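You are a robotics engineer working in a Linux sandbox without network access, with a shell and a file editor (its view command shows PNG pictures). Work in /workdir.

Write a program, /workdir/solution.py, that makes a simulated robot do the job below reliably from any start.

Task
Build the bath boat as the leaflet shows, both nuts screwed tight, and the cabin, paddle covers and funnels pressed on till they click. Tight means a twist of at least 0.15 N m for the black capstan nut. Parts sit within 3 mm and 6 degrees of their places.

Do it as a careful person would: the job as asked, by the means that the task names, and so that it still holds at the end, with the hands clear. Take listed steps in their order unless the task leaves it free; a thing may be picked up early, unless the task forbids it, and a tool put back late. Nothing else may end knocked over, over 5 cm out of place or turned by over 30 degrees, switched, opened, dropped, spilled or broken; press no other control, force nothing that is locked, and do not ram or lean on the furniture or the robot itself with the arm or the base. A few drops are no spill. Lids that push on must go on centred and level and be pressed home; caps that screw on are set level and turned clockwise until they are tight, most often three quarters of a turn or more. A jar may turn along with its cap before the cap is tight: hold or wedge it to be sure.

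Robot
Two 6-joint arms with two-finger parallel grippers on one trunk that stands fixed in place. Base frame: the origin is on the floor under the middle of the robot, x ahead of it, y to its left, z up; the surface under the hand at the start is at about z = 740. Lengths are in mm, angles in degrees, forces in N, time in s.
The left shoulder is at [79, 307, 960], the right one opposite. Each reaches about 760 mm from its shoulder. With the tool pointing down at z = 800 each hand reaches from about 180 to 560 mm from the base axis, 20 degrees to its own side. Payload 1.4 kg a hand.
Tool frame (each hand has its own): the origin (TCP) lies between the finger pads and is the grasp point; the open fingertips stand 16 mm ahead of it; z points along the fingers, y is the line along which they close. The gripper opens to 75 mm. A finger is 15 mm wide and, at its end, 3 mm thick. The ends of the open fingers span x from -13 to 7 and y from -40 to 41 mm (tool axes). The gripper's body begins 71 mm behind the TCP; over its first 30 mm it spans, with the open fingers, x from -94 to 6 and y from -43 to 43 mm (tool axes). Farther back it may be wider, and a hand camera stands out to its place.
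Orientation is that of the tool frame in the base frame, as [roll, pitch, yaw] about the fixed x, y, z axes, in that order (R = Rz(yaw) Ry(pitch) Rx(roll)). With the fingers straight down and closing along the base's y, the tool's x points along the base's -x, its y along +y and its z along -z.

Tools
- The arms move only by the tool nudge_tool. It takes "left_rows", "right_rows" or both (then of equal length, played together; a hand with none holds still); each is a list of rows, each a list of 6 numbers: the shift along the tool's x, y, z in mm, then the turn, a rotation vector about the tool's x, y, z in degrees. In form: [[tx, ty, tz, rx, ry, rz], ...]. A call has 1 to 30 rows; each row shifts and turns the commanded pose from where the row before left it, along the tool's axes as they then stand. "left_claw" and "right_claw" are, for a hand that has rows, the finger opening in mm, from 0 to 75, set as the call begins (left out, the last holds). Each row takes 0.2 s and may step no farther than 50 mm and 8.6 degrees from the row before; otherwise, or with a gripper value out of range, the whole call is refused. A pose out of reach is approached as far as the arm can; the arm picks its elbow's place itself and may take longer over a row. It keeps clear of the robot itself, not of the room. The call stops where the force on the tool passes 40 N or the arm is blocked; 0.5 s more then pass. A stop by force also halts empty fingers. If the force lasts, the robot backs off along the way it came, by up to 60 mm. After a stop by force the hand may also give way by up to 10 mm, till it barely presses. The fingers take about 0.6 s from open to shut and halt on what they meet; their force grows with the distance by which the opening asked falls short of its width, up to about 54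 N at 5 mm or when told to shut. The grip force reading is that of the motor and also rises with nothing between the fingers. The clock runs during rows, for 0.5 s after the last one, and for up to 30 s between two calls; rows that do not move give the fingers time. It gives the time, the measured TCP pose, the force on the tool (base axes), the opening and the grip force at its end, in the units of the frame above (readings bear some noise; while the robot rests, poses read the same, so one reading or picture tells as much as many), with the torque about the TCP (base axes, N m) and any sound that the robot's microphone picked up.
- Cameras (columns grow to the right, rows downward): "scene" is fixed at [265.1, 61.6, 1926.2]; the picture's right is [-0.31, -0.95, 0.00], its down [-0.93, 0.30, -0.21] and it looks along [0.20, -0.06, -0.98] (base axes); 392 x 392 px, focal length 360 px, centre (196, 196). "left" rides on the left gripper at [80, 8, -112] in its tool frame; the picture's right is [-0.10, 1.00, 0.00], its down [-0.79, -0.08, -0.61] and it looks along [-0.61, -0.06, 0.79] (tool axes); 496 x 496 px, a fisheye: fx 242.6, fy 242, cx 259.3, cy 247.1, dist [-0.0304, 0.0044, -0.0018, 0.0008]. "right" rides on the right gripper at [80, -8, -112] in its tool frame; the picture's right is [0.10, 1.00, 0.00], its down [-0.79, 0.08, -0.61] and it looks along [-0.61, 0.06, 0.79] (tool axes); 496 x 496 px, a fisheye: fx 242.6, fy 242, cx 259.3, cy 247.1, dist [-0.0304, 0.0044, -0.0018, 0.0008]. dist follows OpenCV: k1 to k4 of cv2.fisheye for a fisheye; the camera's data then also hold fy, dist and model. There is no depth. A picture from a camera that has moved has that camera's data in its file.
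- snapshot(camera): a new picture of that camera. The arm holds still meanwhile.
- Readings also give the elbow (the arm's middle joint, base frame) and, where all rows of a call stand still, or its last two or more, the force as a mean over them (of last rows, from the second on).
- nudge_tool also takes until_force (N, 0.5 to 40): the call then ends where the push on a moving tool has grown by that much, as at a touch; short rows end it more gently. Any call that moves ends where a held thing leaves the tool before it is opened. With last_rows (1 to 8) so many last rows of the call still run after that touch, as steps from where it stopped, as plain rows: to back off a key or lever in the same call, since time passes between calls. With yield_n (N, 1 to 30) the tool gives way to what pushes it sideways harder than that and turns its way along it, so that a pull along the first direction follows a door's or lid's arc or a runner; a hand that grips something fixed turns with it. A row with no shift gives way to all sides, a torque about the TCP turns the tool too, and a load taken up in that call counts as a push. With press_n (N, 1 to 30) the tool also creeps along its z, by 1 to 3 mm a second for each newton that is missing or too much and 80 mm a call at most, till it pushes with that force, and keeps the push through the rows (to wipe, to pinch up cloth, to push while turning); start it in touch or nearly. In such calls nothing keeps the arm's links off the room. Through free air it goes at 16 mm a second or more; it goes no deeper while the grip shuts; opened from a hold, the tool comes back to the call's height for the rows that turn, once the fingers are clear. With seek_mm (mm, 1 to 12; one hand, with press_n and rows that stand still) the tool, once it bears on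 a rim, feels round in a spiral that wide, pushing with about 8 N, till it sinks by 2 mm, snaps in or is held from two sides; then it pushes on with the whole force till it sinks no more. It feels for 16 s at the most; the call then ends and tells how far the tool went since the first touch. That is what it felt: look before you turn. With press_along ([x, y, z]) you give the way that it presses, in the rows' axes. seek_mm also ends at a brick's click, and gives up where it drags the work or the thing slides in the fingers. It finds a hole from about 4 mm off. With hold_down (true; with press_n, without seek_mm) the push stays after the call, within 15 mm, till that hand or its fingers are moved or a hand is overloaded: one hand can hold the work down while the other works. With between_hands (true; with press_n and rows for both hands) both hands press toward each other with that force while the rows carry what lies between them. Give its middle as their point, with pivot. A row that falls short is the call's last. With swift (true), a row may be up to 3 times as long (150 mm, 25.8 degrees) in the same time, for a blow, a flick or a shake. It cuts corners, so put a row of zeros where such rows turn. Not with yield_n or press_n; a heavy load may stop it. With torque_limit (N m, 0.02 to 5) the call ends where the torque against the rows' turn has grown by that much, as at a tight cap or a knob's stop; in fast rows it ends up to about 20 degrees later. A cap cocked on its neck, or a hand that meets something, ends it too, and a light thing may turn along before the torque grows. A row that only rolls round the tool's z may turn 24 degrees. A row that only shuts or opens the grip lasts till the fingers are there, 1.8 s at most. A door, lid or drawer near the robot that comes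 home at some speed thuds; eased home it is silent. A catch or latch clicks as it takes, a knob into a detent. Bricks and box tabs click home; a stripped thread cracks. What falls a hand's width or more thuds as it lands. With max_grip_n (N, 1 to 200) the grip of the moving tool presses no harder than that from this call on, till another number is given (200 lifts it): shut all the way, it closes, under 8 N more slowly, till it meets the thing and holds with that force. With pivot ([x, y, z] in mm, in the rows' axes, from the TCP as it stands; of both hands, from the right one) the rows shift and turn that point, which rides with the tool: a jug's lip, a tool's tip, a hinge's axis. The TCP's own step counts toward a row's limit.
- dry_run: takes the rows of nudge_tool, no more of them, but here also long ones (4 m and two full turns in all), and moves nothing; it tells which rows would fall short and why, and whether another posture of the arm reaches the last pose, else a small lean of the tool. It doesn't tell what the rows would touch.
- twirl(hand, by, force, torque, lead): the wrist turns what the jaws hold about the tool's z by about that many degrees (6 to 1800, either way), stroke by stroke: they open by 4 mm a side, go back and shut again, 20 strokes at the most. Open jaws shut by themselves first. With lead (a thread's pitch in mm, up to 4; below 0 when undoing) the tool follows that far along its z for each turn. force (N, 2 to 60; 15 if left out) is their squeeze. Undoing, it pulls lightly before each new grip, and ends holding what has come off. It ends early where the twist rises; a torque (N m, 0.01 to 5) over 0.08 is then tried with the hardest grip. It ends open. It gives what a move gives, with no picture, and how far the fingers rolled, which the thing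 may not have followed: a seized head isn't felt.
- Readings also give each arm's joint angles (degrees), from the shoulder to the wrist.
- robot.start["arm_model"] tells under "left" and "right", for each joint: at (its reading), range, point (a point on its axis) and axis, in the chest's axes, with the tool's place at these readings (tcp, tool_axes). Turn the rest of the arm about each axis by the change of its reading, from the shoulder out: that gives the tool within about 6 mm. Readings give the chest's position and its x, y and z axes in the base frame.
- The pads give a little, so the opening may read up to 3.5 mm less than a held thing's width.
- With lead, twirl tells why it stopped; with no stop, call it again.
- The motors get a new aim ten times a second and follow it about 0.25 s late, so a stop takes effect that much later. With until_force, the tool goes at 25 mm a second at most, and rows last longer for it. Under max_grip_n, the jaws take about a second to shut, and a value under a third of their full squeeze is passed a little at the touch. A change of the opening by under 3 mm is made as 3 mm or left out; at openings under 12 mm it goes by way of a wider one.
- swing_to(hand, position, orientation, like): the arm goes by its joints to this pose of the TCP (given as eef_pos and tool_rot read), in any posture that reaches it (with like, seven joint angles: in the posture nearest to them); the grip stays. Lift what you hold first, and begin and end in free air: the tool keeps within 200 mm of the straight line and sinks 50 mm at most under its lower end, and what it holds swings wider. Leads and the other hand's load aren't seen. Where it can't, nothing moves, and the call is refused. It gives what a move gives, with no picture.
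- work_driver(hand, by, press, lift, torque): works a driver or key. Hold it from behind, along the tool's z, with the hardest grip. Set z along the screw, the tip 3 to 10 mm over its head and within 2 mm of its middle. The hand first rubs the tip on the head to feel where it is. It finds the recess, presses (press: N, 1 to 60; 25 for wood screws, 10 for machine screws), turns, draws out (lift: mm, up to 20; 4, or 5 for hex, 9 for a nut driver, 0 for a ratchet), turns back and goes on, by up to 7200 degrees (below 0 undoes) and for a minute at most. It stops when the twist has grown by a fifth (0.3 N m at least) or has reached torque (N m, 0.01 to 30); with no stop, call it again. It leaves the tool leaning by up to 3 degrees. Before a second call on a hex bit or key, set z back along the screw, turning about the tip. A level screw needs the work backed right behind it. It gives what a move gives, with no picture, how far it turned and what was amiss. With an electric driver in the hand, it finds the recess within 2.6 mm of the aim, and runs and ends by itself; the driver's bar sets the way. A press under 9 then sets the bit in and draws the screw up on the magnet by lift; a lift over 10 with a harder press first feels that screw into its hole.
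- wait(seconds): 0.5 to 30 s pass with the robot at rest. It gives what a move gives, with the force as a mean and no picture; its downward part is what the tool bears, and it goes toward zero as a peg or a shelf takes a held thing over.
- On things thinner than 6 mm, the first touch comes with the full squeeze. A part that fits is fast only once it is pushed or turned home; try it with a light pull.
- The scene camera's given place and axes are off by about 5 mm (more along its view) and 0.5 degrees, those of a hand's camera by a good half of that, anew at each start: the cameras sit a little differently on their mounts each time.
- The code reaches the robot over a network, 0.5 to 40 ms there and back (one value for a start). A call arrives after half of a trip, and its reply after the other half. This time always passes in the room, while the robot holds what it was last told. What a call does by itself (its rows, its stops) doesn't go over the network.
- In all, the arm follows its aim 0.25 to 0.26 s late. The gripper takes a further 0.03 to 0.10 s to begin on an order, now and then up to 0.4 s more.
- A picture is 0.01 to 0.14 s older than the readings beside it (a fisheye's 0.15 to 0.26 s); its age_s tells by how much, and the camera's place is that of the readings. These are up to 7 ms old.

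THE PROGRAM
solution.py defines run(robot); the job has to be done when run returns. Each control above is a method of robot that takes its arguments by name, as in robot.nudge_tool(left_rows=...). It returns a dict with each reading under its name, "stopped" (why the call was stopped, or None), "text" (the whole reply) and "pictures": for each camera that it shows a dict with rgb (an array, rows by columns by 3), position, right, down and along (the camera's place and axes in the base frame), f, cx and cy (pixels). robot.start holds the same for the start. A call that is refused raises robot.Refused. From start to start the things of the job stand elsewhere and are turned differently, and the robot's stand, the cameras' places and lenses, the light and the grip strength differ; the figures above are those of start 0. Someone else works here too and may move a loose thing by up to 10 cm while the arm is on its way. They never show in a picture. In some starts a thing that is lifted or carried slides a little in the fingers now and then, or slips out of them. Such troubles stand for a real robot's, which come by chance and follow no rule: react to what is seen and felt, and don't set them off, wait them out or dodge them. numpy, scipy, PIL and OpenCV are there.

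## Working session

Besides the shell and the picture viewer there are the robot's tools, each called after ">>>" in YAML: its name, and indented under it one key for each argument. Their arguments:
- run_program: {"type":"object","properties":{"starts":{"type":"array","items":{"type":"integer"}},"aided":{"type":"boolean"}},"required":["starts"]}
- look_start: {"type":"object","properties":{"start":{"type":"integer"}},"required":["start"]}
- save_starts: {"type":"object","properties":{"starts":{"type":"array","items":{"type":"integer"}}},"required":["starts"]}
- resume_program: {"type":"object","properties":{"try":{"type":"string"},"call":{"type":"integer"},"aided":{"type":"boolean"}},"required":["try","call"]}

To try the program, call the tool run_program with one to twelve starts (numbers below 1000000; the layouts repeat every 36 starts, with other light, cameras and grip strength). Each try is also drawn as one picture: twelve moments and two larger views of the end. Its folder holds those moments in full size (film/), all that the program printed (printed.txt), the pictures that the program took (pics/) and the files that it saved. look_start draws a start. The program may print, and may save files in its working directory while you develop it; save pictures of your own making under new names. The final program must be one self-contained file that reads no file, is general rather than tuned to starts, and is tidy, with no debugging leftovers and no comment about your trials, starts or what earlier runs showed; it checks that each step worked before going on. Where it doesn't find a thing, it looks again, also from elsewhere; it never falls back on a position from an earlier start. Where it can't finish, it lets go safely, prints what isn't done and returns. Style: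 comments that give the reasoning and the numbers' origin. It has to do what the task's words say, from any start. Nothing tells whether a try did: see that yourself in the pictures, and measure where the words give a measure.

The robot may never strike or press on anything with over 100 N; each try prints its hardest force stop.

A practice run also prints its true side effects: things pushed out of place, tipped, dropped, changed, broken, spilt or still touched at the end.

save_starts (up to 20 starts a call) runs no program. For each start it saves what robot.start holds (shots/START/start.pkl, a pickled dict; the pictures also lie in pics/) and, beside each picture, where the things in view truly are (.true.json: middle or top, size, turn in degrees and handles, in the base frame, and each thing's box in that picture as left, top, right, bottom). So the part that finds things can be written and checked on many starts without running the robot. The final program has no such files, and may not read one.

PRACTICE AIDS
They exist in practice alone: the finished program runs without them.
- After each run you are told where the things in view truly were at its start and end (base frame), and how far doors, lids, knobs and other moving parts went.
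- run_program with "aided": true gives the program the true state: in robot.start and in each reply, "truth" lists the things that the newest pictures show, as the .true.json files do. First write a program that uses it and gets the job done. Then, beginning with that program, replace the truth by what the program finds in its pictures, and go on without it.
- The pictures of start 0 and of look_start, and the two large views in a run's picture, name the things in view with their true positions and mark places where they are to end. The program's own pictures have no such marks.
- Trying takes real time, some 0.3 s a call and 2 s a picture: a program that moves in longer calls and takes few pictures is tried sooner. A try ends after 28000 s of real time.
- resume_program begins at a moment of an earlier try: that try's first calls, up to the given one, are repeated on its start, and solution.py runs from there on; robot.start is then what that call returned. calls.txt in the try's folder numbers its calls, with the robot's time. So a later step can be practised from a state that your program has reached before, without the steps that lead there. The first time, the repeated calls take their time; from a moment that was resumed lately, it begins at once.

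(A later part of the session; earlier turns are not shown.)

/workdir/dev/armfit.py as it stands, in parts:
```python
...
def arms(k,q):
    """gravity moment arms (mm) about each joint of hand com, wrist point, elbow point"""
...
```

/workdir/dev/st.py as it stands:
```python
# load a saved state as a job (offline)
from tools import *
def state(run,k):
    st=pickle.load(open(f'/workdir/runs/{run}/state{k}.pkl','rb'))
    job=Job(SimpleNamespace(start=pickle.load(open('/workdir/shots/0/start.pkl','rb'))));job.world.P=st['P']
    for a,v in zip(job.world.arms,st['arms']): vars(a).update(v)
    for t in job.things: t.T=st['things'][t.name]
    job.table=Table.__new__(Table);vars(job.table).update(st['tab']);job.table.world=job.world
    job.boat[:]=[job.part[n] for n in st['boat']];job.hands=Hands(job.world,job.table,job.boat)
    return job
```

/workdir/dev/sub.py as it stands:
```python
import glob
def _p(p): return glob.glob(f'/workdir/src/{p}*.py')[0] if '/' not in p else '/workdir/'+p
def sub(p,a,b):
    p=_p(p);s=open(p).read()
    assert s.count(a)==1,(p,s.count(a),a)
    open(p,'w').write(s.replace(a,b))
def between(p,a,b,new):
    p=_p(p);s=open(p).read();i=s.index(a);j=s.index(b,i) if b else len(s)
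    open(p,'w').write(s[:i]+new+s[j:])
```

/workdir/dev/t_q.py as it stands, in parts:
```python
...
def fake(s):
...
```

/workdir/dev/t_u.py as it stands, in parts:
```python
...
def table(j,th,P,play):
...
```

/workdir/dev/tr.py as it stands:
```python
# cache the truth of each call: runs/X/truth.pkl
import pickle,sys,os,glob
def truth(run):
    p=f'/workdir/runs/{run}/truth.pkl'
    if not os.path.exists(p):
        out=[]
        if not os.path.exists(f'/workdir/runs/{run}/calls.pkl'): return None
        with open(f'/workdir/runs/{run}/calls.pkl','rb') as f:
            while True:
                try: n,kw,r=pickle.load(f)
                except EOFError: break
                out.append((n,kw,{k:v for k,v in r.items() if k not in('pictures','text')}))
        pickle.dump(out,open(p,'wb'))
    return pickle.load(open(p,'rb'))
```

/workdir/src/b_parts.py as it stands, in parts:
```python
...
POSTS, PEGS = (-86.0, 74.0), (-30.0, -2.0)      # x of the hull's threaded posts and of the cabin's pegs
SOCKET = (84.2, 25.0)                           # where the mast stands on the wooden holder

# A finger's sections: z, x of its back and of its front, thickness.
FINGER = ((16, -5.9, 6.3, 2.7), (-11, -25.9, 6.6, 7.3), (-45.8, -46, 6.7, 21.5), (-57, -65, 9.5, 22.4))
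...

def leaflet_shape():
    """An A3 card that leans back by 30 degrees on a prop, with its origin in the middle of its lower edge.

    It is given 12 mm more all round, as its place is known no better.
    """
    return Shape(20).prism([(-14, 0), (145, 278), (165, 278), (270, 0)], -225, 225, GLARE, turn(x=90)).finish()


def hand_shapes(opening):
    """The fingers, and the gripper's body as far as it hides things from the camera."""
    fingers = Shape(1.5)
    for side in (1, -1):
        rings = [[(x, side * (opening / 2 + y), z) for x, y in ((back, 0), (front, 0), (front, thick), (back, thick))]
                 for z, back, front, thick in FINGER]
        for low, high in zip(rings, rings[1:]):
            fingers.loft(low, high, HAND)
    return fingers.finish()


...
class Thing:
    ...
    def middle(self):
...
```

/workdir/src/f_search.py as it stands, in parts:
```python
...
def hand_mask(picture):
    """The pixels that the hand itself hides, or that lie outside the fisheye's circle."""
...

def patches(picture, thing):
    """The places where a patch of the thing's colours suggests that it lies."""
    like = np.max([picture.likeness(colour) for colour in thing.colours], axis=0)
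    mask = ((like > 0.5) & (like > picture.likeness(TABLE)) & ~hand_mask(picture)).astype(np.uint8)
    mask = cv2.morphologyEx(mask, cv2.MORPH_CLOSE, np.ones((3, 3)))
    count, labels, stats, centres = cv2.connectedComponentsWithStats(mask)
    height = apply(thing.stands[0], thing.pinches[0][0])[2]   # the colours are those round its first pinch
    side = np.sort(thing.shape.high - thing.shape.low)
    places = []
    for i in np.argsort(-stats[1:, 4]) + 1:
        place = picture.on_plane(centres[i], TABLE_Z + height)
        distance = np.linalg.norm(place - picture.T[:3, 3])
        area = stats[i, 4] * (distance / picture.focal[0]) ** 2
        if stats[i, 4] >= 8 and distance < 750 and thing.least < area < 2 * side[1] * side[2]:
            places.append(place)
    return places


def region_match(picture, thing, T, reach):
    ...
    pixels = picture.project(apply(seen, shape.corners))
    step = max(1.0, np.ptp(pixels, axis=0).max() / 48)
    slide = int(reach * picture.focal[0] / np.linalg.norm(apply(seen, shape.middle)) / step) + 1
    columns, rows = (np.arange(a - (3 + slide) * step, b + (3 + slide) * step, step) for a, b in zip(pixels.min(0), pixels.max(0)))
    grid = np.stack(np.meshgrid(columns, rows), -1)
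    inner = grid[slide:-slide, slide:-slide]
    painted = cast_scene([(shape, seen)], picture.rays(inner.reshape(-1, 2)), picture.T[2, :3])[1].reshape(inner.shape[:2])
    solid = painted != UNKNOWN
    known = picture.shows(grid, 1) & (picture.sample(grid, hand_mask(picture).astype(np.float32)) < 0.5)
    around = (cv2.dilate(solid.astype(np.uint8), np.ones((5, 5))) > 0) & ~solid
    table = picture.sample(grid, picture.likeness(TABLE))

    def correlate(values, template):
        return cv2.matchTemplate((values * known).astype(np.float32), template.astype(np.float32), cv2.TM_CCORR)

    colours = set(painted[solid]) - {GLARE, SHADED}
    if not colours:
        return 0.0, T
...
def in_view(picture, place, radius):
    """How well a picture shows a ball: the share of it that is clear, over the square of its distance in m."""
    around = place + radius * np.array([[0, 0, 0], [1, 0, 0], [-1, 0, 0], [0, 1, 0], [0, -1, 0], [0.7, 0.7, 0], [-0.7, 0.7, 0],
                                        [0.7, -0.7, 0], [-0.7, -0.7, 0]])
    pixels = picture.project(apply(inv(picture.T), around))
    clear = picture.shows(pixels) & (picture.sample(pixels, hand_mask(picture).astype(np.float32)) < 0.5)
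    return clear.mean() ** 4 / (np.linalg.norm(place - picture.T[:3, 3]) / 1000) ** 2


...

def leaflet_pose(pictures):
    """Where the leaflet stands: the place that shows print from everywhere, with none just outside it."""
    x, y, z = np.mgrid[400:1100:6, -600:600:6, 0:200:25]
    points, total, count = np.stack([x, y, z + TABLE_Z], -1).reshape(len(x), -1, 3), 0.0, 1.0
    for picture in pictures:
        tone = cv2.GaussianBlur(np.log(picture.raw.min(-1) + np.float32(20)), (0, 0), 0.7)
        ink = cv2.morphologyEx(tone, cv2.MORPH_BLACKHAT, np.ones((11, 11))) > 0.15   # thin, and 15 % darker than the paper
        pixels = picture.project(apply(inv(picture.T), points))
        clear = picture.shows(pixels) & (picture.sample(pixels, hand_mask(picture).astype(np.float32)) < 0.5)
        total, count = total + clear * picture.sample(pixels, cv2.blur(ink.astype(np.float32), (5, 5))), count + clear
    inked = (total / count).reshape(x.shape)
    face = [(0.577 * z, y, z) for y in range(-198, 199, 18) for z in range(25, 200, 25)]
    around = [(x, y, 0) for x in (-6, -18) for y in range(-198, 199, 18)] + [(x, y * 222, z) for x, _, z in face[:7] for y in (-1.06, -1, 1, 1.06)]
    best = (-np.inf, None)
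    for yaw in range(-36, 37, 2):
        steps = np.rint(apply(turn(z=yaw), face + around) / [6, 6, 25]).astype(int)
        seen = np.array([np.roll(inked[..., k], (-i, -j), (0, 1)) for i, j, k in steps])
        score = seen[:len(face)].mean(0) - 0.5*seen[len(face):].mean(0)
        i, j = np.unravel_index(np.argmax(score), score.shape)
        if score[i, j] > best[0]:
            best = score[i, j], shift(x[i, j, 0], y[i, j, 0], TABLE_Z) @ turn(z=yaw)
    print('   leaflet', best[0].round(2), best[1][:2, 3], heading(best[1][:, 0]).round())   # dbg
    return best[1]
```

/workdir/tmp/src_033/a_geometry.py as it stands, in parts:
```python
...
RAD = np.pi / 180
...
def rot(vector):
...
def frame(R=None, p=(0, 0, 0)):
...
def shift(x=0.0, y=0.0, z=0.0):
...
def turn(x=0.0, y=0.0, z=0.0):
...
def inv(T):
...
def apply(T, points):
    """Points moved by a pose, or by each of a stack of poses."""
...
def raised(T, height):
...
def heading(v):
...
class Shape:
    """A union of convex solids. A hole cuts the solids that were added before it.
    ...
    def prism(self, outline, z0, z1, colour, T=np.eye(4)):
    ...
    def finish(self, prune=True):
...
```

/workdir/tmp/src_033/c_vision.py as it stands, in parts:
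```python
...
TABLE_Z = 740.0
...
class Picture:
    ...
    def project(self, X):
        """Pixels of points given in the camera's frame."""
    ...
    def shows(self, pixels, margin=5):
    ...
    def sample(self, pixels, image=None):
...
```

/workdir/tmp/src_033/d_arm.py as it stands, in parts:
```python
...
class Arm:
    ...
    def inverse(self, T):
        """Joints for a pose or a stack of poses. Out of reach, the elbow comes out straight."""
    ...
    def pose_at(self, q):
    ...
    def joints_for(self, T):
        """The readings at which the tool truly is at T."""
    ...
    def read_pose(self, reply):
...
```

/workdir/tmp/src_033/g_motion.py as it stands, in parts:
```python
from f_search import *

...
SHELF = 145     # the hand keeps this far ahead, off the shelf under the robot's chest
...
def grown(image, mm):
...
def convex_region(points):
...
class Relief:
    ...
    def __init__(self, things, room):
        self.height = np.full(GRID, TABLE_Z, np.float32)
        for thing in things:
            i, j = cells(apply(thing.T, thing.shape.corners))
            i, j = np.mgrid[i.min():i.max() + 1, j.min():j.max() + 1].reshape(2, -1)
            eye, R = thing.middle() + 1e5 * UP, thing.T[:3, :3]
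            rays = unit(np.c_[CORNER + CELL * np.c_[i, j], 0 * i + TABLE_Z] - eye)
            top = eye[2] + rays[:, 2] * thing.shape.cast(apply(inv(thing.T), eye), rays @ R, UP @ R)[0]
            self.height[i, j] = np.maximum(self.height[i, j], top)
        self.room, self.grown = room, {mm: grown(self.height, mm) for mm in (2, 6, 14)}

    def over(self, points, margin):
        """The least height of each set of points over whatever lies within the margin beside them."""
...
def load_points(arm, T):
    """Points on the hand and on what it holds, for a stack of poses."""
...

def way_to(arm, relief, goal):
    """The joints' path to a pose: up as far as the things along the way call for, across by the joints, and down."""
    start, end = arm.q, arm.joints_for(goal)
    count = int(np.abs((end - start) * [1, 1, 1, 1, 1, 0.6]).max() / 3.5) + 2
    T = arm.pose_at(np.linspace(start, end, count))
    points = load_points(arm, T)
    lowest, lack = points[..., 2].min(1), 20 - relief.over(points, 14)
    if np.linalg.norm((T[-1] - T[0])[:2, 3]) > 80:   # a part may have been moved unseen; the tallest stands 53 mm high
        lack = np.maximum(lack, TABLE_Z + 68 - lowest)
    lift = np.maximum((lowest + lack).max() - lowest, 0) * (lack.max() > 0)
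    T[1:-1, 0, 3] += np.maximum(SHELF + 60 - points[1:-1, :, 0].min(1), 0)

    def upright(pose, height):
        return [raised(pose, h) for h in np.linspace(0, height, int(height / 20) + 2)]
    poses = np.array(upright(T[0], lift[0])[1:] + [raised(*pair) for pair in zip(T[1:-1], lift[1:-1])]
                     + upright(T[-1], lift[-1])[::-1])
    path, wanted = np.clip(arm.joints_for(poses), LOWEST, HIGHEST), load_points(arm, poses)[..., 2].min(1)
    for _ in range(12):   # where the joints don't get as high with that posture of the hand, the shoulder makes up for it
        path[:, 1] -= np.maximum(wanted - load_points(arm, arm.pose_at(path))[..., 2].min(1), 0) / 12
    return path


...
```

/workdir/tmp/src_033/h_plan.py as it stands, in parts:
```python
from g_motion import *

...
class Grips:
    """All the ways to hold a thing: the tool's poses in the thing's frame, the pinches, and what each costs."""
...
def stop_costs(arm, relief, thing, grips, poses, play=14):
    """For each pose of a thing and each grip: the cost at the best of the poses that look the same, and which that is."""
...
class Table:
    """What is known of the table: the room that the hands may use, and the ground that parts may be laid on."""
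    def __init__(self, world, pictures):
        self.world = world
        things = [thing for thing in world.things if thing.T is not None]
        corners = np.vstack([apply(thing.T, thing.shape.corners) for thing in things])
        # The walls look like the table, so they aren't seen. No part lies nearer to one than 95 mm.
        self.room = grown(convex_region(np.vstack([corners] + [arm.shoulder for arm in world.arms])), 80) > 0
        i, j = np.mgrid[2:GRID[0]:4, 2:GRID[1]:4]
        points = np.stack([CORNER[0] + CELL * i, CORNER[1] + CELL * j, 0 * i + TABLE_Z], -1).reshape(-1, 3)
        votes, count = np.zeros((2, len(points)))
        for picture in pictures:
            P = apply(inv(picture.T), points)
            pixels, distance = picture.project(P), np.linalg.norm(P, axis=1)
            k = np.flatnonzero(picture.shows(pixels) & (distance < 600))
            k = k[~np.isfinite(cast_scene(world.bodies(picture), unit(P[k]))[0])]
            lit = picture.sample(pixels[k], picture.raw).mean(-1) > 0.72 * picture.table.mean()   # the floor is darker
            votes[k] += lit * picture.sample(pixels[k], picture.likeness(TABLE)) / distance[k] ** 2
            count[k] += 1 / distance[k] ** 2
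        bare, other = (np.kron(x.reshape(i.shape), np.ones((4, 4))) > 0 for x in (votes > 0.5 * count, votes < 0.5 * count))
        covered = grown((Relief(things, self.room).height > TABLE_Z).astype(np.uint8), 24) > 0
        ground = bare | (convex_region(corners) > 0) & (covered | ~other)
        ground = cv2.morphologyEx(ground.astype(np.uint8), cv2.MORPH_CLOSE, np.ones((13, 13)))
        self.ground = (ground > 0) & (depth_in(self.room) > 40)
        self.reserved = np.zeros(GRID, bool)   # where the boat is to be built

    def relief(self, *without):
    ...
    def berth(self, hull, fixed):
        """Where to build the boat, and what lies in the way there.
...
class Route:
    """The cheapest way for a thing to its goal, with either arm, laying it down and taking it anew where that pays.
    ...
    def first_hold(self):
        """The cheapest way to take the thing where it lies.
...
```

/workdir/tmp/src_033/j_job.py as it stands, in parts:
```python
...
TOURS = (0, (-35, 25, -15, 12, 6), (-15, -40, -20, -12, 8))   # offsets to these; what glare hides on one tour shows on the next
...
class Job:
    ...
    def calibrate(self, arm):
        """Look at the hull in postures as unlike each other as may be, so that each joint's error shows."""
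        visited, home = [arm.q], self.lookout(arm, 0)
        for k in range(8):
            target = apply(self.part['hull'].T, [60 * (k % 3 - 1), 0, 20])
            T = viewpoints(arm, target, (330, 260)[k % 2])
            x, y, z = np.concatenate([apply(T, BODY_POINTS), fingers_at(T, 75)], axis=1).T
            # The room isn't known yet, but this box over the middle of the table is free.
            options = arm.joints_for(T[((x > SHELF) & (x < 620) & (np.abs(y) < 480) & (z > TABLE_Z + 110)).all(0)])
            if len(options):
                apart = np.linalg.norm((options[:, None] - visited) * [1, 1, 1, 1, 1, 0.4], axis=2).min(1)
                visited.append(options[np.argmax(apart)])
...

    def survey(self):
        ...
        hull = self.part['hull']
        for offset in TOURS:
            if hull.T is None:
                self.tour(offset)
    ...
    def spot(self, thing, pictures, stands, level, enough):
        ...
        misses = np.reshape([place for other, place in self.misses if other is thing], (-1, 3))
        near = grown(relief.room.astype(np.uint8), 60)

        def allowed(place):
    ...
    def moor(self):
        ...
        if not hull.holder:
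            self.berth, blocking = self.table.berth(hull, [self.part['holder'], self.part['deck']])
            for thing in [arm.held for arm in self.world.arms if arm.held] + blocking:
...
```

View /workdir/tmp/m.png

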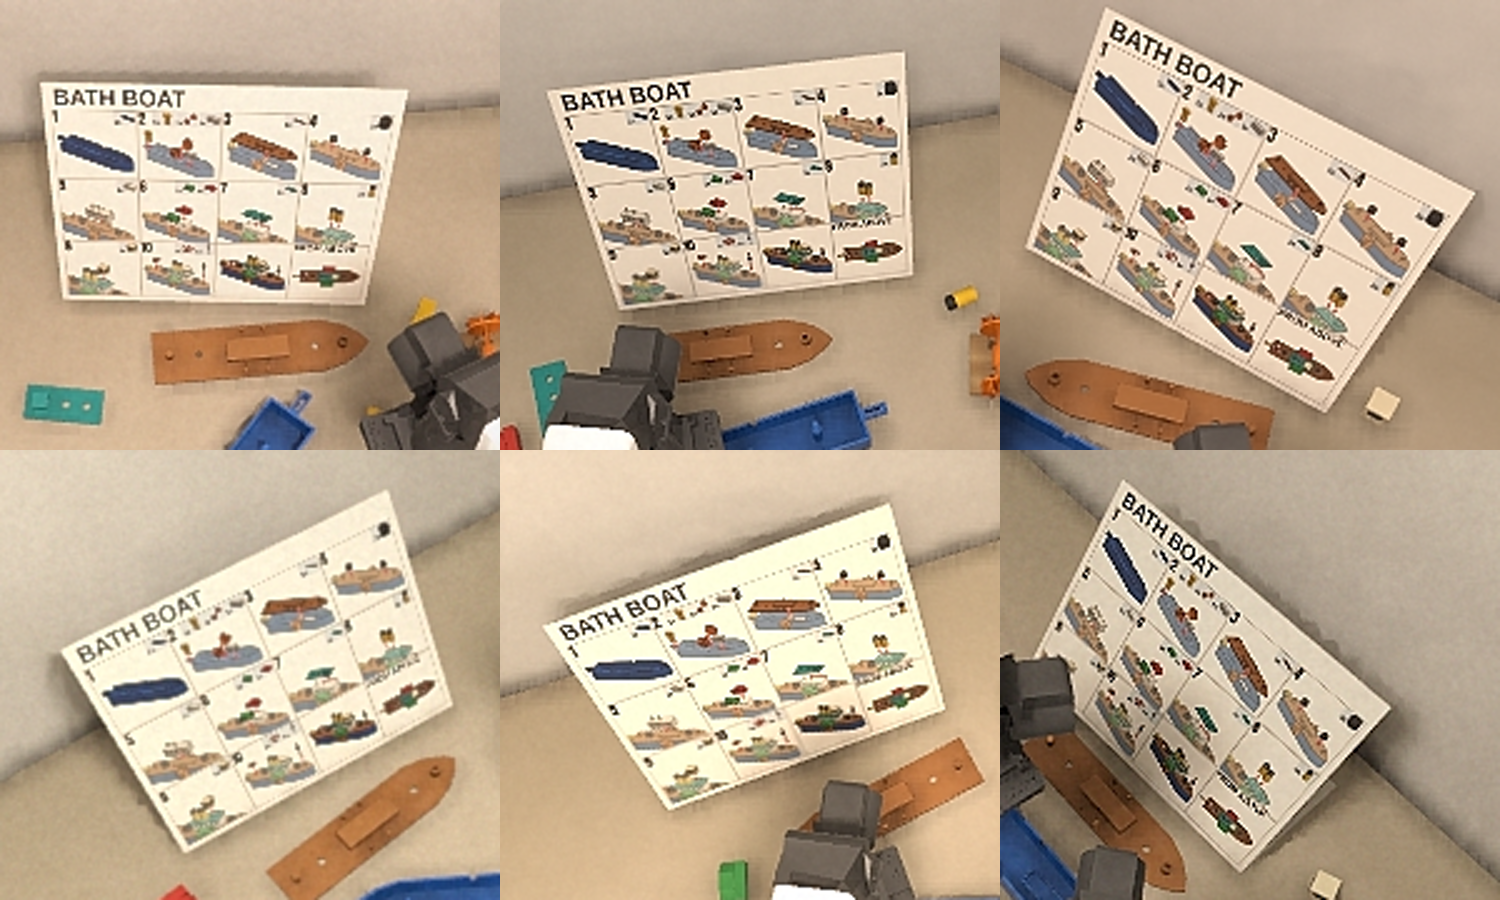

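```bash
cd /workdir/dev; export OMP_NUM_THREADS=1; cat > e1.py <<'EOF'
from sub import sub, between
between('f_search','def leaflet_pose','','''def leaflet_pose(pictures):
    """Where the leaflet stands. Averaged over all pictures, fine detail cancels out except on a printed surface."""
    x, y, z = np.mgrid[400:1100:5, -600:600:5, 10:200:10]
    points, total, count = np.stack([x, y, z + TABLE_Z], -1).reshape(len(x), -1, 3), 0.0, 3.0
    for picture in pictures:
        tone = np.log(picture.raw.min(-1) + np.float32(20))
        detail = np.clip(cv2.GaussianBlur(tone, (0, 0), 1.2) - cv2.GaussianBlur(tone, (0, 0), 4), -0.15, 0.15)
        pixels = picture.project(apply(inv(picture.T), points))
        clear = picture.shows(pixels) & (picture.sample(pixels, hand_mask(picture).astype(np.float32)) < 0.5)
        total, count = total + clear * picture.sample(pixels, detail), count + clear
    printed = np.abs(total / count).reshape(x.shape).T.astype(np.float32)
    face = [(LEAN * height, aside, height - 10) for aside in range(-200, 201, 10) for height in z[0, 0]]
    best = (-np.inf, None)
    for yaw in range(-36, 37, 2):
        steps = np.rint(apply(turn(z=yaw), face) / [5, 5, 10]).astype(int)
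        score = sum(np.roll(printed[k], (-j, -i), (0, 1)) for i, j, k in steps)
        j, i = np.unravel_index(np.argmax(score), score.shape)
        if score[j, i] > best[0]:
            best = score[j, i], shift(x[i, j, 0], y[i, j, 0], TABLE_Z) @ turn(z=yaw)
    print('   leaflet', best[0].round(2), best[1][:2, 3], heading(best[1][:, 0]).round())   # dbg
    return best[1]
'''.replace('LEAN','0.577'))
EOF
python3 e1.py; rm e1.py
python3 t_lf.py 028_start{1,2,3,4,6,7,8,10} 029_start{9,11,12,13,14,15,4,8}
```

```text
028_start1   leaflet 44.9 [585. 195.] 8.0
028_start2   leaflet 41.82 [555. -80.] -2.0
028_start3   leaflet 42.33 [630. 155.] 0.0
028_start4   leaflet 45.23 [705.  85.] -4.0
028_start6   leaflet 46.47 [720.  20.] 0.0
028_start7   leaflet 45.53 [705.  15.] -6.0
028_start8   leaflet 48.22 [805. 115.] 6.0
028_start10   leaflet 40.58 [ 555. -135.] -6.0
029_start9   leaflet 46.08 [ 630. -100.] -10.0
029_start11   leaflet 47.25 [ 740. -125.] -16.0
029_start12   leaflet 42.21 [590. 150.] 2.0
029_start13   leaflet 41.09 [660.  65.] 12.0
029_start14   leaflet 41.44 [ 655. -140.] 4.0
029_start15   leaflet 43.84 [685. -95.] -2.0
029_start4   leaflet 45.35 [705.  75.] -4.0
029_start8   leaflet 48.86 [805. 100.] 6.0
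4.4955597539999985
```

View /workdir/tmp/m.png

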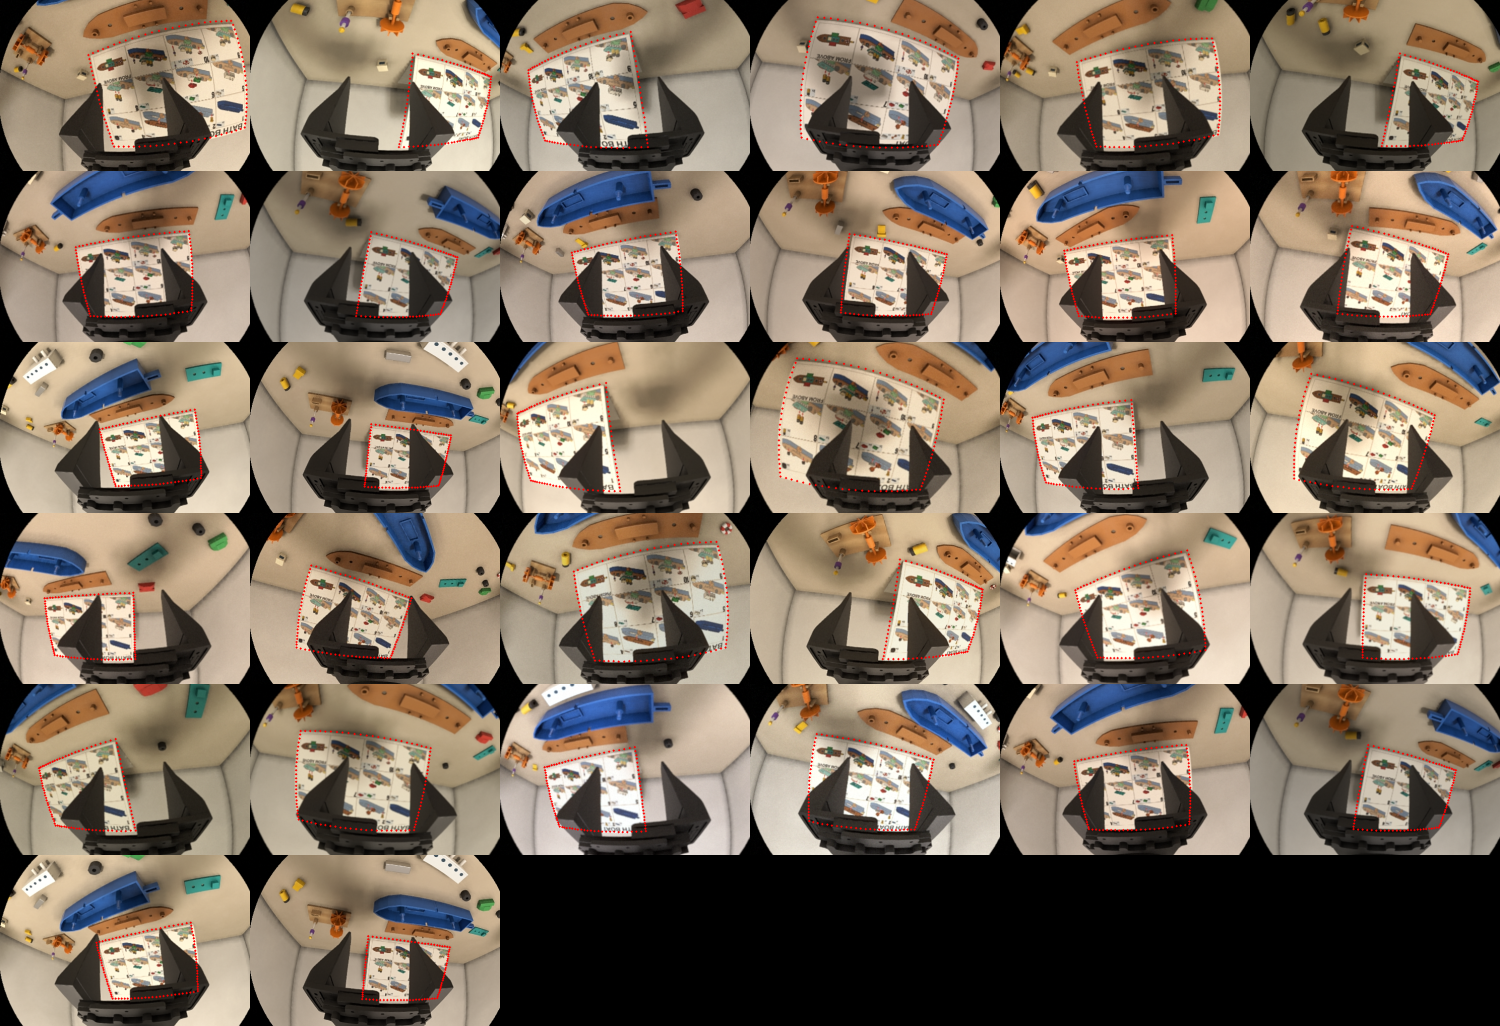

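```bash
cd /workdir/dev; export OMP_NUM_THREADS=1; cp ../src/f_search.py /tmp/f.py; for L in 0.364 0.42 0.466 0.52; do sed "s/0.577/$L/" /tmp/f.py > ../src/f_search.py; echo $L; python3 t_lf.py 028_start{3,4,7} 029_start11 | head -4; done; cp /tmp/f.py ../src/f_search.py; cd ..; python3 - <<'EOF'
import cv2
a=cv2.imread('runs/033_start72/film/11_1985s.png');print(a.shape)
h,w=a.shape[:2]
cv2.imwrite('tmp/m.png',cv2.resize(a[int(.1*h):int(.55*h),int(.38*w):int(.66*w)],None,fx=3,fy=3,interpolation=cv2.INTER_CUBIC))
EOF
```

```text
0.364
028_start3   leaflet 36.96 [650. 155.] 0.0
028_start4   leaflet 39.39 [725.  75.] -2.0
028_start7   leaflet 40.48 [730.  10.] -6.0
029_start11   leaflet 40.89 [ 760. -140.] -16.0
0.42
028_start3   leaflet 38.65 [645. 155.] 0.0
028_start4   leaflet 41.04 [725.  80.] -4.0
028_start7   leaflet 42.01 [725.   0.] -4.0
029_start11   leaflet 42.64 [ 755. -140.] -16.0
0.466
028_start3   leaflet 39.79 [645. 155.] 0.0
028_start4   leaflet 42.48 [720.  75.] -4.0
028_start7   leaflet 43.48 [720.   0.] -4.0
029_start11   leaflet 44.02 [ 750. -135.] -18.0
0.52
028_start3   leaflet 42.18 [635. 145.] 0.0
028_start4   leaflet 44.18 [710.  75.] -2.0
028_start7   leaflet 44.79 [715.  15.] -6.0
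029_start11   leaflet 45.25 [ 740. -135.] -16.0
(400, 640, 3)
```

View /workdir/tmp/m.png

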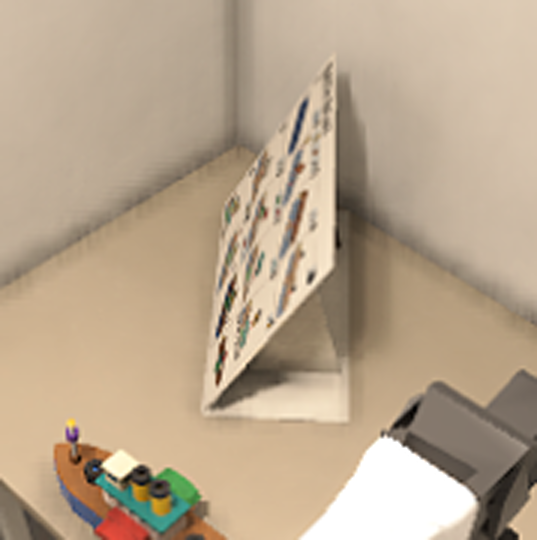

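```bash
cd /workdir/dev; export OMP_NUM_THREADS=1; cat > e1.py <<'EOF'
from sub import sub, between
between('b_parts','def leaflet_shape','def hand_shapes','''def leaflet_shape():
    """An A3 card that leans on a prop, with its origin where its face meets the table; a little wider, to be safe."""
    return Shape(20).prism([(-3, 0), (270 * LEAN - 3, 270), (175, 270), (210, 0)], -222, 222, GLARE, turn(x=90)).finish()


''')
sub('b_parts',"""# where the mast stands on the wooden holder
""","""# where the mast stands on the wooden holder
LEAN = np.tan(30 * RAD)                         # how far the leaflet leans back for each mm of height
""")
between('f_search','def leaflet_pose','','''def leaflet_pose(pictures):
    """Where the leaflet stands, if anywhere. Averaged over all pictures, fine detail cancels out except on a printed surface."""
    x, y, z = np.mgrid[400:1100:5, -600:600:5, 10:200:10]
    points, total, count = np.stack([x, y, z + TABLE_Z], -1).reshape(len(x), -1, 3), 0.0, 3.0
    for picture in pictures:
        tone = np.log(picture.raw.min(-1) + np.float32(20))
        detail = np.clip(cv2.GaussianBlur(tone, (0, 0), 1.2) - cv2.GaussianBlur(tone, (0, 0), 4), -0.15, 0.15)
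        pixels = picture.project(apply(inv(picture.T), points))
        clear = unhidden(picture, pixels)
        total, count = total + clear * picture.sample(pixels, detail), count + clear
    printed = np.ascontiguousarray(np.abs(total / count).reshape(x.shape).T, np.float32)
    face = [(LEAN * height, aside, height - 10) for aside in range(-200, 201, 10) for height in z[0, 0]]
    best, pose = 0.035, None   # its print gives about 0.055
    for yaw in range(-36, 37, 2):
        steps = np.rint(apply(turn(z=yaw), face) / [5, 5, 10]).astype(int)
        score = sum(np.roll(printed[k], (-j, -i), (0, 1)) for i, j, k in steps) / len(face)
        j, i = np.unravel_index(np.argmax(score), score.shape)
        if score[j, i] > best:
            best, pose = score[j, i], shift(x[i, j, 0], y[i, j, 0], TABLE_Z) @ turn(z=yaw)
    print('   leaflet', round(best, 3), np.median(score).round(3), pose is not None and (pose[:2, 3], heading(pose[:, 0]).round()))   # dbg
    return pose
''')
sub('f_search','''def patches(picture, thing):''','''def unhidden(picture, pixels, margin=5):
    return picture.shows(pixels, margin) & (picture.sample(pixels, hand_mask(picture).astype(np.float32)) < 0.5)


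def patches(picture, thing):''')
sub('f_search',"    known = picture.shows(grid, 1) & (picture.sample(grid, hand_mask(picture).astype(np.float32)) < 0.5)\n","    known = unhidden(picture, grid, 1)\n")
sub('f_search',"""    pixels = picture.project(apply(inv(picture.T), around))
    clear = picture.shows(pixels) & (picture.sample(pixels, hand_mask(picture).astype(np.float32)) < 0.5)
""","""    clear = unhidden(picture, picture.project(apply(inv(picture.T), around)))
""")
sub('g_motion',"""for mm in (2, 6, 14)}
""","""for mm in (2, 6, 14)}
        self.leaflet = next((thing.T for thing in things if thing.name == 'leaflet'), None)
""")
sub('g_motion','''def way_to(arm, relief, goal):''','''def skirting(arm, leaflet, T):
    """The leaflet is too tall to pass over. A row of poses that comes within 30 mm of it is drawn back before its plane."""
    x, y, z = apply(inv(leaflet), load_points(arm, T)).T
    depth = np.maximum(x - LEAN * z + 30, 0)
    if not (depth * (np.abs(y) < 245))[:, 1:-1].any():
        return T
    back = frame(None, -np.outer(depth.max(0), leaflet[:3, 0])) @ T
    return np.concatenate([np.linspace(T[0], back[0], 4), back[1:-1], np.linspace(back[-1], T[-1], 4)])


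def way_to(arm, relief, goal):''')
sub('g_motion',"""    points = load_points(arm, T)
    lowest, lack = points[..., 2].min(1), 20 - relief.over(points, 14)
""","""    if relief.leaflet is not None:
        T = skirting(arm, relief.leaflet, T)
    points = load_points(arm, T)
    lowest = points[..., 2].min(1)
    lack = np.minimum(20 - relief.over(points, 14), TABLE_Z + 150 - lowest)   # the finished boat is 127 mm high
""")
sub('h_plan',"""        corners = np.vstack([apply(thing.T, thing.shape.corners) for thing in things])
""","""        corners = np.vstack([apply(thing.T, thing.shape.corners) for thing in things if thing.name != 'leaflet'])
""")
sub('j_job',"""            # The room isn't known yet, but this box over the middle of the table is free.
            options = arm.joints_for(T[((x > SHELF) & (x < 620) & (np.abs(y) < 480) & (z > TABLE_Z + 110)).all(0)])
""","""            # The room isn't known yet, but the space over the middle of the table is free, short of the leaning leaflet.
            free = (x > SHELF) & (x < np.minimum(490 + LEAN * (z - TABLE_Z), 620)) & (np.abs(y) < 480) & (z > TABLE_Z + 110)
            options = arm.joints_for(T[free.all(0)])
""")
sub('j_job',"""        for offset in TOURS:
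            missing =""","""        part['leaflet'].T = leaflet_pose(self.pictures)
        for offset in TOURS:
            missing =""")
sub('j_job',"""        near = grown(relief.room.astype(np.uint8), 60)
""","""        near = grown(relief.room.astype(np.uint8), 60) > 0
        if relief.leaflet is not None:   # its drawings show the very parts
            near &= convex_region(apply(relief.leaflet, self.part['leaflet'].shape.corners)) == 0
""")
sub('j_job',"self.table.berth(hull, [self.part['holder'], self.part['deck']])","self.table.berth(hull, [self.part[name] for name in ('holder', 'leaflet', 'deck')])")
sub('dev/st.py',"t.T=st['things'][t.name]","t.T=st['things'].get(t.name)")
EOF
python3 e1.py; rm e1.py; grep -n "def apply" -A6 ../src/a_geometry.py; cat t_q.py; grep -n "leaflet\|holder" tools.py spy.py
```

```text
61:def apply(T, points):
62-    """Points moved by a pose, or by each of a stack of poses."""
63-    return np.asarray(points, float) @ np.swapaxes(T[..., :3, :3], -1, -2) + (T[:3, 3] if T.ndim == 2 else T[:, None, :3, 3])
64-
65-
66-def twisted(T, twist):
67-    """T, shifted and turned about its own origin along the outer frame's axes."""
# offline feasibility of the whole plan on the saved starts (true poses)
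from tools import *
import os
GR={};TT=[]
def fake(s):
    st=pickle.load(open(f'/workdir/shots/{s}/start.pkl','rb'))
    j=Job(SimpleNamespace(start=st));TR=truths(s);rng=np.random.default_rng(s)
    for th in j.things:
        if th.name in TR:
            t=TR[th.name];P=true_poses(t,th)
            if 'funnel' in th.name: P=[frame(turn(z=t['yaw'])@turn(x=t['tilt']),t['centre'])@shift(*-th.shape.middle)]
            if th.name=='wheels': P=[frame(turn(z=t['yaw']),t['centre'])]
            th.T=laid_flat(th,P[0] if 'cover' not in th.name else P[s%2],th.stands)
    if 'wheels' in TR and 'mast' in TR: j.part['holder'].T=shift(*TR['wheels']['centre'][:2],740)@turn(z=TR['mast']['yaw'])
    j.table=Table(j.world,[]);j.table.ground=(grown(j.table.ground.astype(np.uint8),16)>0)&(depth_in(j.table.room)>40)
    return j
def play(j,th,goal,lean=55):
    if th.T is None: return '-'
    if th.shape not in GR: GR[th.shape]=Grips(th)
    g=GR[th.shape];o=''
    for _ in range(6):
        r=Route(j.table,th,g,goal);h=r.first_hold();c=h.cost
        if not np.isfinite(c):
            try:
                arm,touch,way=j.table.tow(th);o+=f'TOW{arm.side[0]}{np.degrees(np.arccos(-(th.T@touch)[2,2])):.0f}({way[0]:.0f},{way[1]:.0f}) ';th.T=shift(*way)@th.T;continue
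            except Setback: pass
            if goal is not None: th.T=goal
            return o+'XXX'
        arm=h.arm;th.T=shift(*th.middle())@turn(z=h.skew)@shift(*-th.middle())@th.T;o+='~'*(h.skew!=0);T=th.T@h.pose;ln=lambda T:int(round(np.degrees(np.arccos(-T[2,2].clip(-1,1)))))
        th.T=inv(T)@th.T;th.holder=arm;arm.opening=arm.span=h.width;arm.held=th;arm.planned=h
        S_=r.best_stop();P,sym=S_.pose,S_.symmetry;o+=f'{arm.side[0].upper()}{ln(T)}>{ln(P@inv(th.T))}'+(f'w{h.width:.0f}' if len(th.pinches)>1 else '')+' '
        if sym is not None and os.environ.get('V'):
            sl=[x for x in SLOTS if x.part==th.name]
            if sl:
                sl=sl[0];tool=lambda h:raised(P,h)@inv(th.T);arm.q=arm.joints_for(tool(sl.depth+18));w=j.world.other(arm);w.q=w.parked;w.opening=75;t0=time.time();print(th.name[-6:],o,end='')
                vantage(j.world,j.table.relief(),arm,j.part[sl.base],[tool(sl.depth),tool(0),tool(sl.depth+30),tool(0)@shift(z=-50)]);TT.append(time.time()-t0)
        th.T=P;th.holder=arm.held=None
        if sym is not None or goal is None: return o
    return o+'LOOP'
if __name__=='__main__':
  for s in map(int,sys.argv[1:]):
    j=fake(s);hull=j.part['hull'];t0=time.time();GR={t.shape:GR[t.name] for t in j.things if t.name in GR}
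    B,block=j.table.berth(hull,[j.part['holder'],j.part['deck']])
    o=[f'{s}: ({hull.T[0,3]:.0f},{hull.T[1,3]:.0f},{heading(hull.T[:,0]):.0f})'+('' if B is None else f'->({B[0,3]:.0f},{B[1,3]:.0f},{heading(B[:,0]):.0f})')]
    for th in block: o.append('clr '+th.name.split()[-1][:4]+' '+play(j,th,None))
    if B is not None: o.append('hull '+play(j,hull,B))
    for sl in SLOTS:
        th=j.part[sl.part]
        if j.part[sl.base].T is None: continue
        goal=j.part[sl.base].T@sl.T
        o.append(sl.part.split()[-1][:4]+' '+play(j,th,goal,3 if 'nut' in sl.part else 55));th.T=goal
    GR={t.name:GR[t.shape] for t in j.things if t.shape in GR}
    print('|'.join(o if os.environ.get('ALL') else o[:1]+[x for x in o[1:] if 'XXX' in x or '~' in x or 'LOOP' in x or 'TOW' in x or x.count('>')>2 or x[:4]=='deck']),f'{time.time()-t0:.0f}s {sum(TT):.0f}',flush=True)
```

```bash
cd /workdir/dev; export OMP_NUM_THREADS=1; cat >> tools.py <<'EOF'
LEAF={0:(735,-146,-19),1:(585,195,8),2:(555,-80,-2),3:(630,155,0),4:(705,80,-4),6:(720,20,0),7:(705,15,-6),8:(805,108,6),9:(630,-100,-10),10:(555,-135,-6),11:(740,-125,-16),12:(590,150,2),13:(660,65,12),14:(655,-140,4),15:(685,-95,-2)}
def leaf(s):
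    if s%36 in LEAF: x,y,a=LEAF[s%36];return shift(x,y,740)@turn(z=a)
def leaf_gap(L,P):
    x,y,z=apply(inv(L),P.reshape(-1,3)).T
    return np.maximum.reduce([(LEAN*z-x)*.866,np.abs(y)-212,z-262]).min()
EOF
cat > t_lh.py <<'EOF'
# where recorded moves came near the leaflet
from st import *
from tr import truth as calls
for run in sys.argv[1:]:
    L=leaf(int(run.split('start')[1]))
    if L is None: continue
    j=state(run,3);C=calls(run);arms={a.side:a for a in j.world.arms};prev=None;o=[]
    for i,(n,kw,r) in enumerate(C):
        for side,a in arms.items():
            if n=='nudge_tool' and side+'_rows' in kw:
                T=[a.read_pose(prev)]
                for row in kw[side+'_rows']: T.append(T[-1]@frame(rot(row[3:]),row[:3]))
                a.opening=r[side+'_grip_width'];a.held=None
                g=leaf_gap(L,load_points(a,a.pose_at(a.inverse(np.array(T)))))
                if g<12: o.append(f'{i}{side[0]}:{g:.0f}')
        if 'left_eef_pos' in r: prev=r
    print(run,*o)
EOF
python3 t_lh.py 033_start{72..83} 032_start{37,38,39,45,46,48}
python3 - <<'EOF'
from sub import sub
sub('dev/t_q.py',"    j.table=Table(j.world,[])","    j.part['leaflet'].T=leaf(s)\n    j.table=Table(j.world,[])")
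sub('dev/t_q.py',"        if sym is not None and os.environ.get('V'):","""        L=j.part['leaflet'].T
        if L is not None:
            for a,b,held in ((raised(T,35),raised(P@inv(th.T),30),th),(arm.pose_at(arm.parked),T@shift(z=-50),None),(raised(P@inv(th.T),50),T@shift(z=-50),None)):
                arm.q=arm.joints_for(a);arm.held=held;p=np.vstack([arm.q,way_to(arm,j.table.relief(),b)]);p=np.linspace(p[:-1],p[1:],4).reshape(-1,6)
                g_=leaf_gap(L,load_points(arm,arm.pose_at(p)))
                if g_<18: o+=f'~gap{g_:.0f} '
            arm.held=th
        if sym is not None and os.environ.get('V'):""")
sub('dev/t_q.py',"[j.part['holder'],j.part['deck']]","[j.part['holder'],j.part['leaflet'],j.part['deck']]")
EOF
(python3 t_q.py 0 1 2 3 4 6 7 8 > /tmp/q1 &  python3 t_q.py 9 10 11 12 13 14 15 > /tmp/q2; wait); cat /tmp/q1 /tmp/q2
```

```text
033_start72 851r:2
033_start73 249l:-2 251l:0 253l:-0 254l:-0 255l:-0 256l:1 257l:-0 259l:4
033_start74 249r:3 267r:11 279r:-2 293r:7 702r:5 855r:5 857r:6 859r:6 860r:2 861r:4 862r:4 863r:3 865r:-6
033_start75
033_start76
033_start78
033_start79
033_start80
033_start81
033_start82
033_start83
032_start37 268l:-3 270l:-0 272l:-0 273l:1 274l:1 275l:1 276l:0 278l:3
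032_start38 384r:-1 405r:6 772r:9 848r:2 863r:4 996r:3 998r:3 1000r:0 1001r:-2 1002r:1 1003r:0 1004r:0 1006r:-8
032_start39
032_start45
032_start46 480r:9 481r:9 482r:9 496r:11 498r:-1 499r:1 500r:-0 501r:-6 502r:-4 503r:-4 506r:3
032_start48
0: (457,-67,124)->(410,24,78)|deck R30>30w36 R10>10w30 |funn TOWr35(-24,138) R41>50w21 R10>10w21  121s 0
1: (386,147,-86)->(386,-12,-102)|deck L0>0w30 |whee ~R50>50w31  42s 0
2: (300,49,83)->(386,24,90)|deck L20>20w30 |cabi R10>10w36 L40>50w36 L0>0w39 |whee TOWr25(-140,0) R10>10w31  74s 0
3: (360,124,70)->(394,36,90)|deck L20>20w30  42s 0
4: (469,135,97)->(394,12,84)|deck L20>20w36 L0>0w30 |cabi R10>10w34 L50>40w36 L0>0w39  43s 0
6: (486,32,-93)->(394,12,-90)|rudd R43>43 R3>3 R37>45 |deck L20>20w36 |cabi R0>0w34 L40>50w36 L0>0w39  51s 0
7: (477,57,-94)->(394,-24,-84)|deck R30>30w36 L20>20w30 L10>10w30 |cabi R20>20w34 L40>50w36 L10>10w39 |whee TOWr35(-95,-55) R30>30w31  61s 0
8: (579,13,-78)->(402,-12,-84)|deck TOWl40(-140,0) L30>30w30 L0>0w30 |cabi R0>0w34 R40>50w36 R10>10w39  40s 0
9: (423,-23,-95)->(402,0,-96)|deck L30>30w30 |cabi R20>20w34 R40>50w36 R10>10w39  60s 0
10: (359,-82,-88)->(378,0,-102)|rudd ~R27>27 R2>2 R42>40 |deck R20>20w30 |cabi R0>0w34 R40>50w36 R10>10w39  36s 0
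11: (464,-104,45)->(394,12,84)|rudd R2>2 L32>32 L32>50 |deck R30>30w36 R10>10w30 |cabi R10>10w34 R40>50w36 R10>10w39 |cove TOWl50(-90,107) L30>30w56  67s 0
12: (409,128,-88)->(410,-12,-84)|deck L10>10w30 |cabi R0>0w34 L40>50w36 L10>10w39  41s 0
13: (410,91,-92)->(394,0,-84)|rudd L2>2 R27>27 R32>50 |deck L30>30w30 L0>0w30 |cabi R10>10w34 L40>50w36 L10>10w39 |funn ~R50>40w21  47s 0
14: (386,-79,-94)->(386,-24,-96)|deck R10>10w30 |cabi R10>10w34 R40>50w36 R0>0w39  39s 0
15: (499,37,-98)->(386,-36,-108)|rudd ~R28>28 L37>45 |deck R40>40w30 |cabi L0>0w34 L40>50w36 L10>10w39  54s 0
```

```bash
cd /workdir/dev; export OMP_NUM_THREADS=1; sed -i "s/j.part\['leaflet'\].T=leaf(s)/j.part['leaflet'].T=None if os.environ.get('NOLEAF') else leaf(s)/" t_q.py; (NOLEAF=1 python3 t_q.py 0 1 2 > /tmp/q1 &  NOLEAF=1 python3 t_q.py 7 8 11 13 > /tmp/q2; wait); cat /tmp/q1 /tmp/q2; for r in 72:13 74:14 79:14 80:5 83:10; do ./lg 033_${r%:*} ${r#*:} | grep "pick\|drag" | head -3; done
```

```text
0: (457,-67,124)->(410,24,78)|deck R30>30w36 R10>10w30 |funn TOWr35(-24,138) R41>50w21 R10>10w21  116s 0
1: (386,147,-86)->(386,-12,-102)|deck L0>0w30 |whee ~R50>50w31  37s 0
2: (300,49,83)->(386,24,90)|deck L20>20w30 |cabi R10>10w36 L40>50w36 L0>0w39  44s 0
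7: (477,57,-94)->(394,-24,-84)|deck R30>30w36 L10>10w30 L10>10w30 |cabi R20>20w34 L40>50w36 L10>10w39 |whee ~R50>50w31  57s 0
8: (579,13,-78)->(402,-12,-84)|deck TOWl40(-140,0) L30>30w30 L0>0w30 |cabi R0>0w34 R40>50w36 R10>10w39  37s 0
11: (464,-104,45)->(394,12,84)|rudd R2>2 L32>32 L32>50 |deck R30>30w36 R10>10w30 |cabi R10>10w34 R40>50w36 R10>10w39 |cove TOWl50(-90,107) L30>30w56  62s 0
13: (410,91,-92)->(394,0,-84)|rudd L2>2 R27>27 R32>50 |deck L30>30w30 L0>0w30 |cabi R10>10w34 L40>50w36 L10>10w39 |funn ~R50>40w21  43s 0
 pick second funnel right at [648 -595] lean 41 w 21.2 skew 0 cost 14.3 call 842
 pick second funnel left at [561 93] lean 40 w 21.2 skew 0 cost 4.5 call 860
 pick wheelhouse right at [645 -350] lean 30 w 31 skew 0 cost 3.6 call 853
 drag hull [391 -4 770] -75 right touch [91 19 46] lean 5 way [-15 -10 0] call 1455
 drag hull [391 -5 770] -75 right touch [91 19 46] lean 5 way [-15 -10 0] call 1486
 drag hull [392 -6 770] -75 right touch [91 19 46] lean 5 way [-16 -8 0] call 1517
 drag deck [705 81 750] 97 left touch [-5 -5 20] lean 40 way [-138 24 0] call 278
 pick deck left at [579 104] lean 20 w 30.0 skew 0 cost 5.6 call 300
 pick deck left at [578 104] lean 20 w 30.0 skew 0 cost 7.6 call 314
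 drag red cover [756 138 749] -99 left touch [5 12 19] lean 50 way [-90 107 0] call 655
 pick red cover left at [675 219] lean 40 w 56.0 skew 0 cost 8.9 call 670
```

```bash
cd /workdir/dev; export OMP_NUM_THREADS=1; cat > t_f.py <<'EOF'
from t_q import *
j=fake(0);th=[t for t in j.things if 'funnel' in t.name and t.middle()[1]<-500][0];g=Grips(th);arm=j.world.arms[1];R=j.table.relief(th)
print(th.middle(),th.T[:3,2],heading(th.middle()-arm.shoulder))
for room in (R.room,np.ones_like(R.room)):
  R.room=room
  for skew in range(-90,91,12):
    T=shift(*th.middle())@turn(z=skew)@shift(*-th.middle())@th.T
    c,s=stop_costs(arm,R,th,g,T[None],14+abs(skew)/3);k=np.argmin(c[0]+g.costs);print(skew,c.min().round(1),g.widths[k],end=' | ')
  print()
r=Route(j.table,th,g,j.part['hull'].T@shift(-30,0,85));print(r.remaining.min(1),r.first_hold().cost)
EOF
python3 t_f.py; ./lg 033_72 13 "hover|down|home|misfit|pushed" | head -24
```

```text
[ 654.   -578.    750.45] [-0.16  0.99  0.  ] -25.072822667706397
-90 inf 21.2 | -78 inf 21.2 | -66 inf 21.2 | -54 inf 21.2 | -42 inf 21.2 | -30 inf 21.2 | -18 inf 21.2 | -6 inf 21.2 | 6 inf 21.2 | 18 inf 21.2 | 30 inf 21.2 | 42 inf 21.2 | 54 inf 21.2 | 66 2.6 21.2 | 78 2.6 21.2 | 90 inf 21.2 | 
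-90 inf 21.2 | -78 inf 21.2 | -66 inf 21.2 | -54 inf 21.2 | -42 inf 21.2 | -30 inf 21.2 | -18 inf 21.2 | -6 inf 21.2 | 6 inf 21.2 | 18 inf 21.2 | 30 inf 21.2 | 42 inf 21.2 | 54 inf 21.2 | 66 2.6 21.2 | 78 2.6 21.2 | 90 inf 21.2 | 
[1.84 0.34] inf
== 13 second funnel call 842
 pick second funnel right at [648 -595] lean 41 w 21.2 skew 0 cost 14.3 call 842
 #844 see r funne 0.95/209
 #846 see r funne 0.96/230
 #850 see r funne 0.85/196
 held: span 21.1 pinch [1.3 -0.1 12.3] planned [0 -0 13.5] turned [0.2 -0 0.5]
 put second funnel at [556 92] lean 41 call 850
 #853 see r funne 0.76/186
 #860 see r funne 0.91/202
 pick second funnel left at [561 93] lean 40 w 21.2 skew 0 cost 4.5 call 860
 #864 see l funne 1.29/218
 #867 see l funne 1.25/253
 #873 see l funne 0.94/227
 held: span 20.3 pinch [7.3 -0.1 14.3] planned [0 -0 11] turned [1.1 1.7 2.8]
 insert second funnel lean 48 call 873
 vantage 80 [240 84] 0.96 171 89
 #877 see l funne 0.97/220 deck 1.37/226 hull! 0.00/0 cabin! 0.00/0 roof 1.29/189
 #878 see r deck 1.26/473 hull 1.25/31 cabin 0.91/78 roof 1.37/266 funne 1.05/227
 aside [2 7.7 0] [-1 1 1 -1 -1 -1]
 #881 see l funne 0.86/194 deck 1.42/228 hull! 0.00/0 cabin! 0.00/0 roof 1.39/136
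 #882 see r deck 1.22/564 hull 1.24/31 cabin 0.90/77 roof 1.39/265 funne 1.10/217
 #885 see l funne 0.96/194 deck 1.43/227 hull! 0.00/0 cabin! 0.00/0 roof 1.27/147
 #886 see r deck 1.21/565 hull 1.25/31 cabin 0.89/78 roof 1.40/261 funne 1.08/225
 #888 see l funne 0.96/192 deck 1.42/228 hull! 0.00/0 cabin! 0.00/0 roof 1.44/131
```

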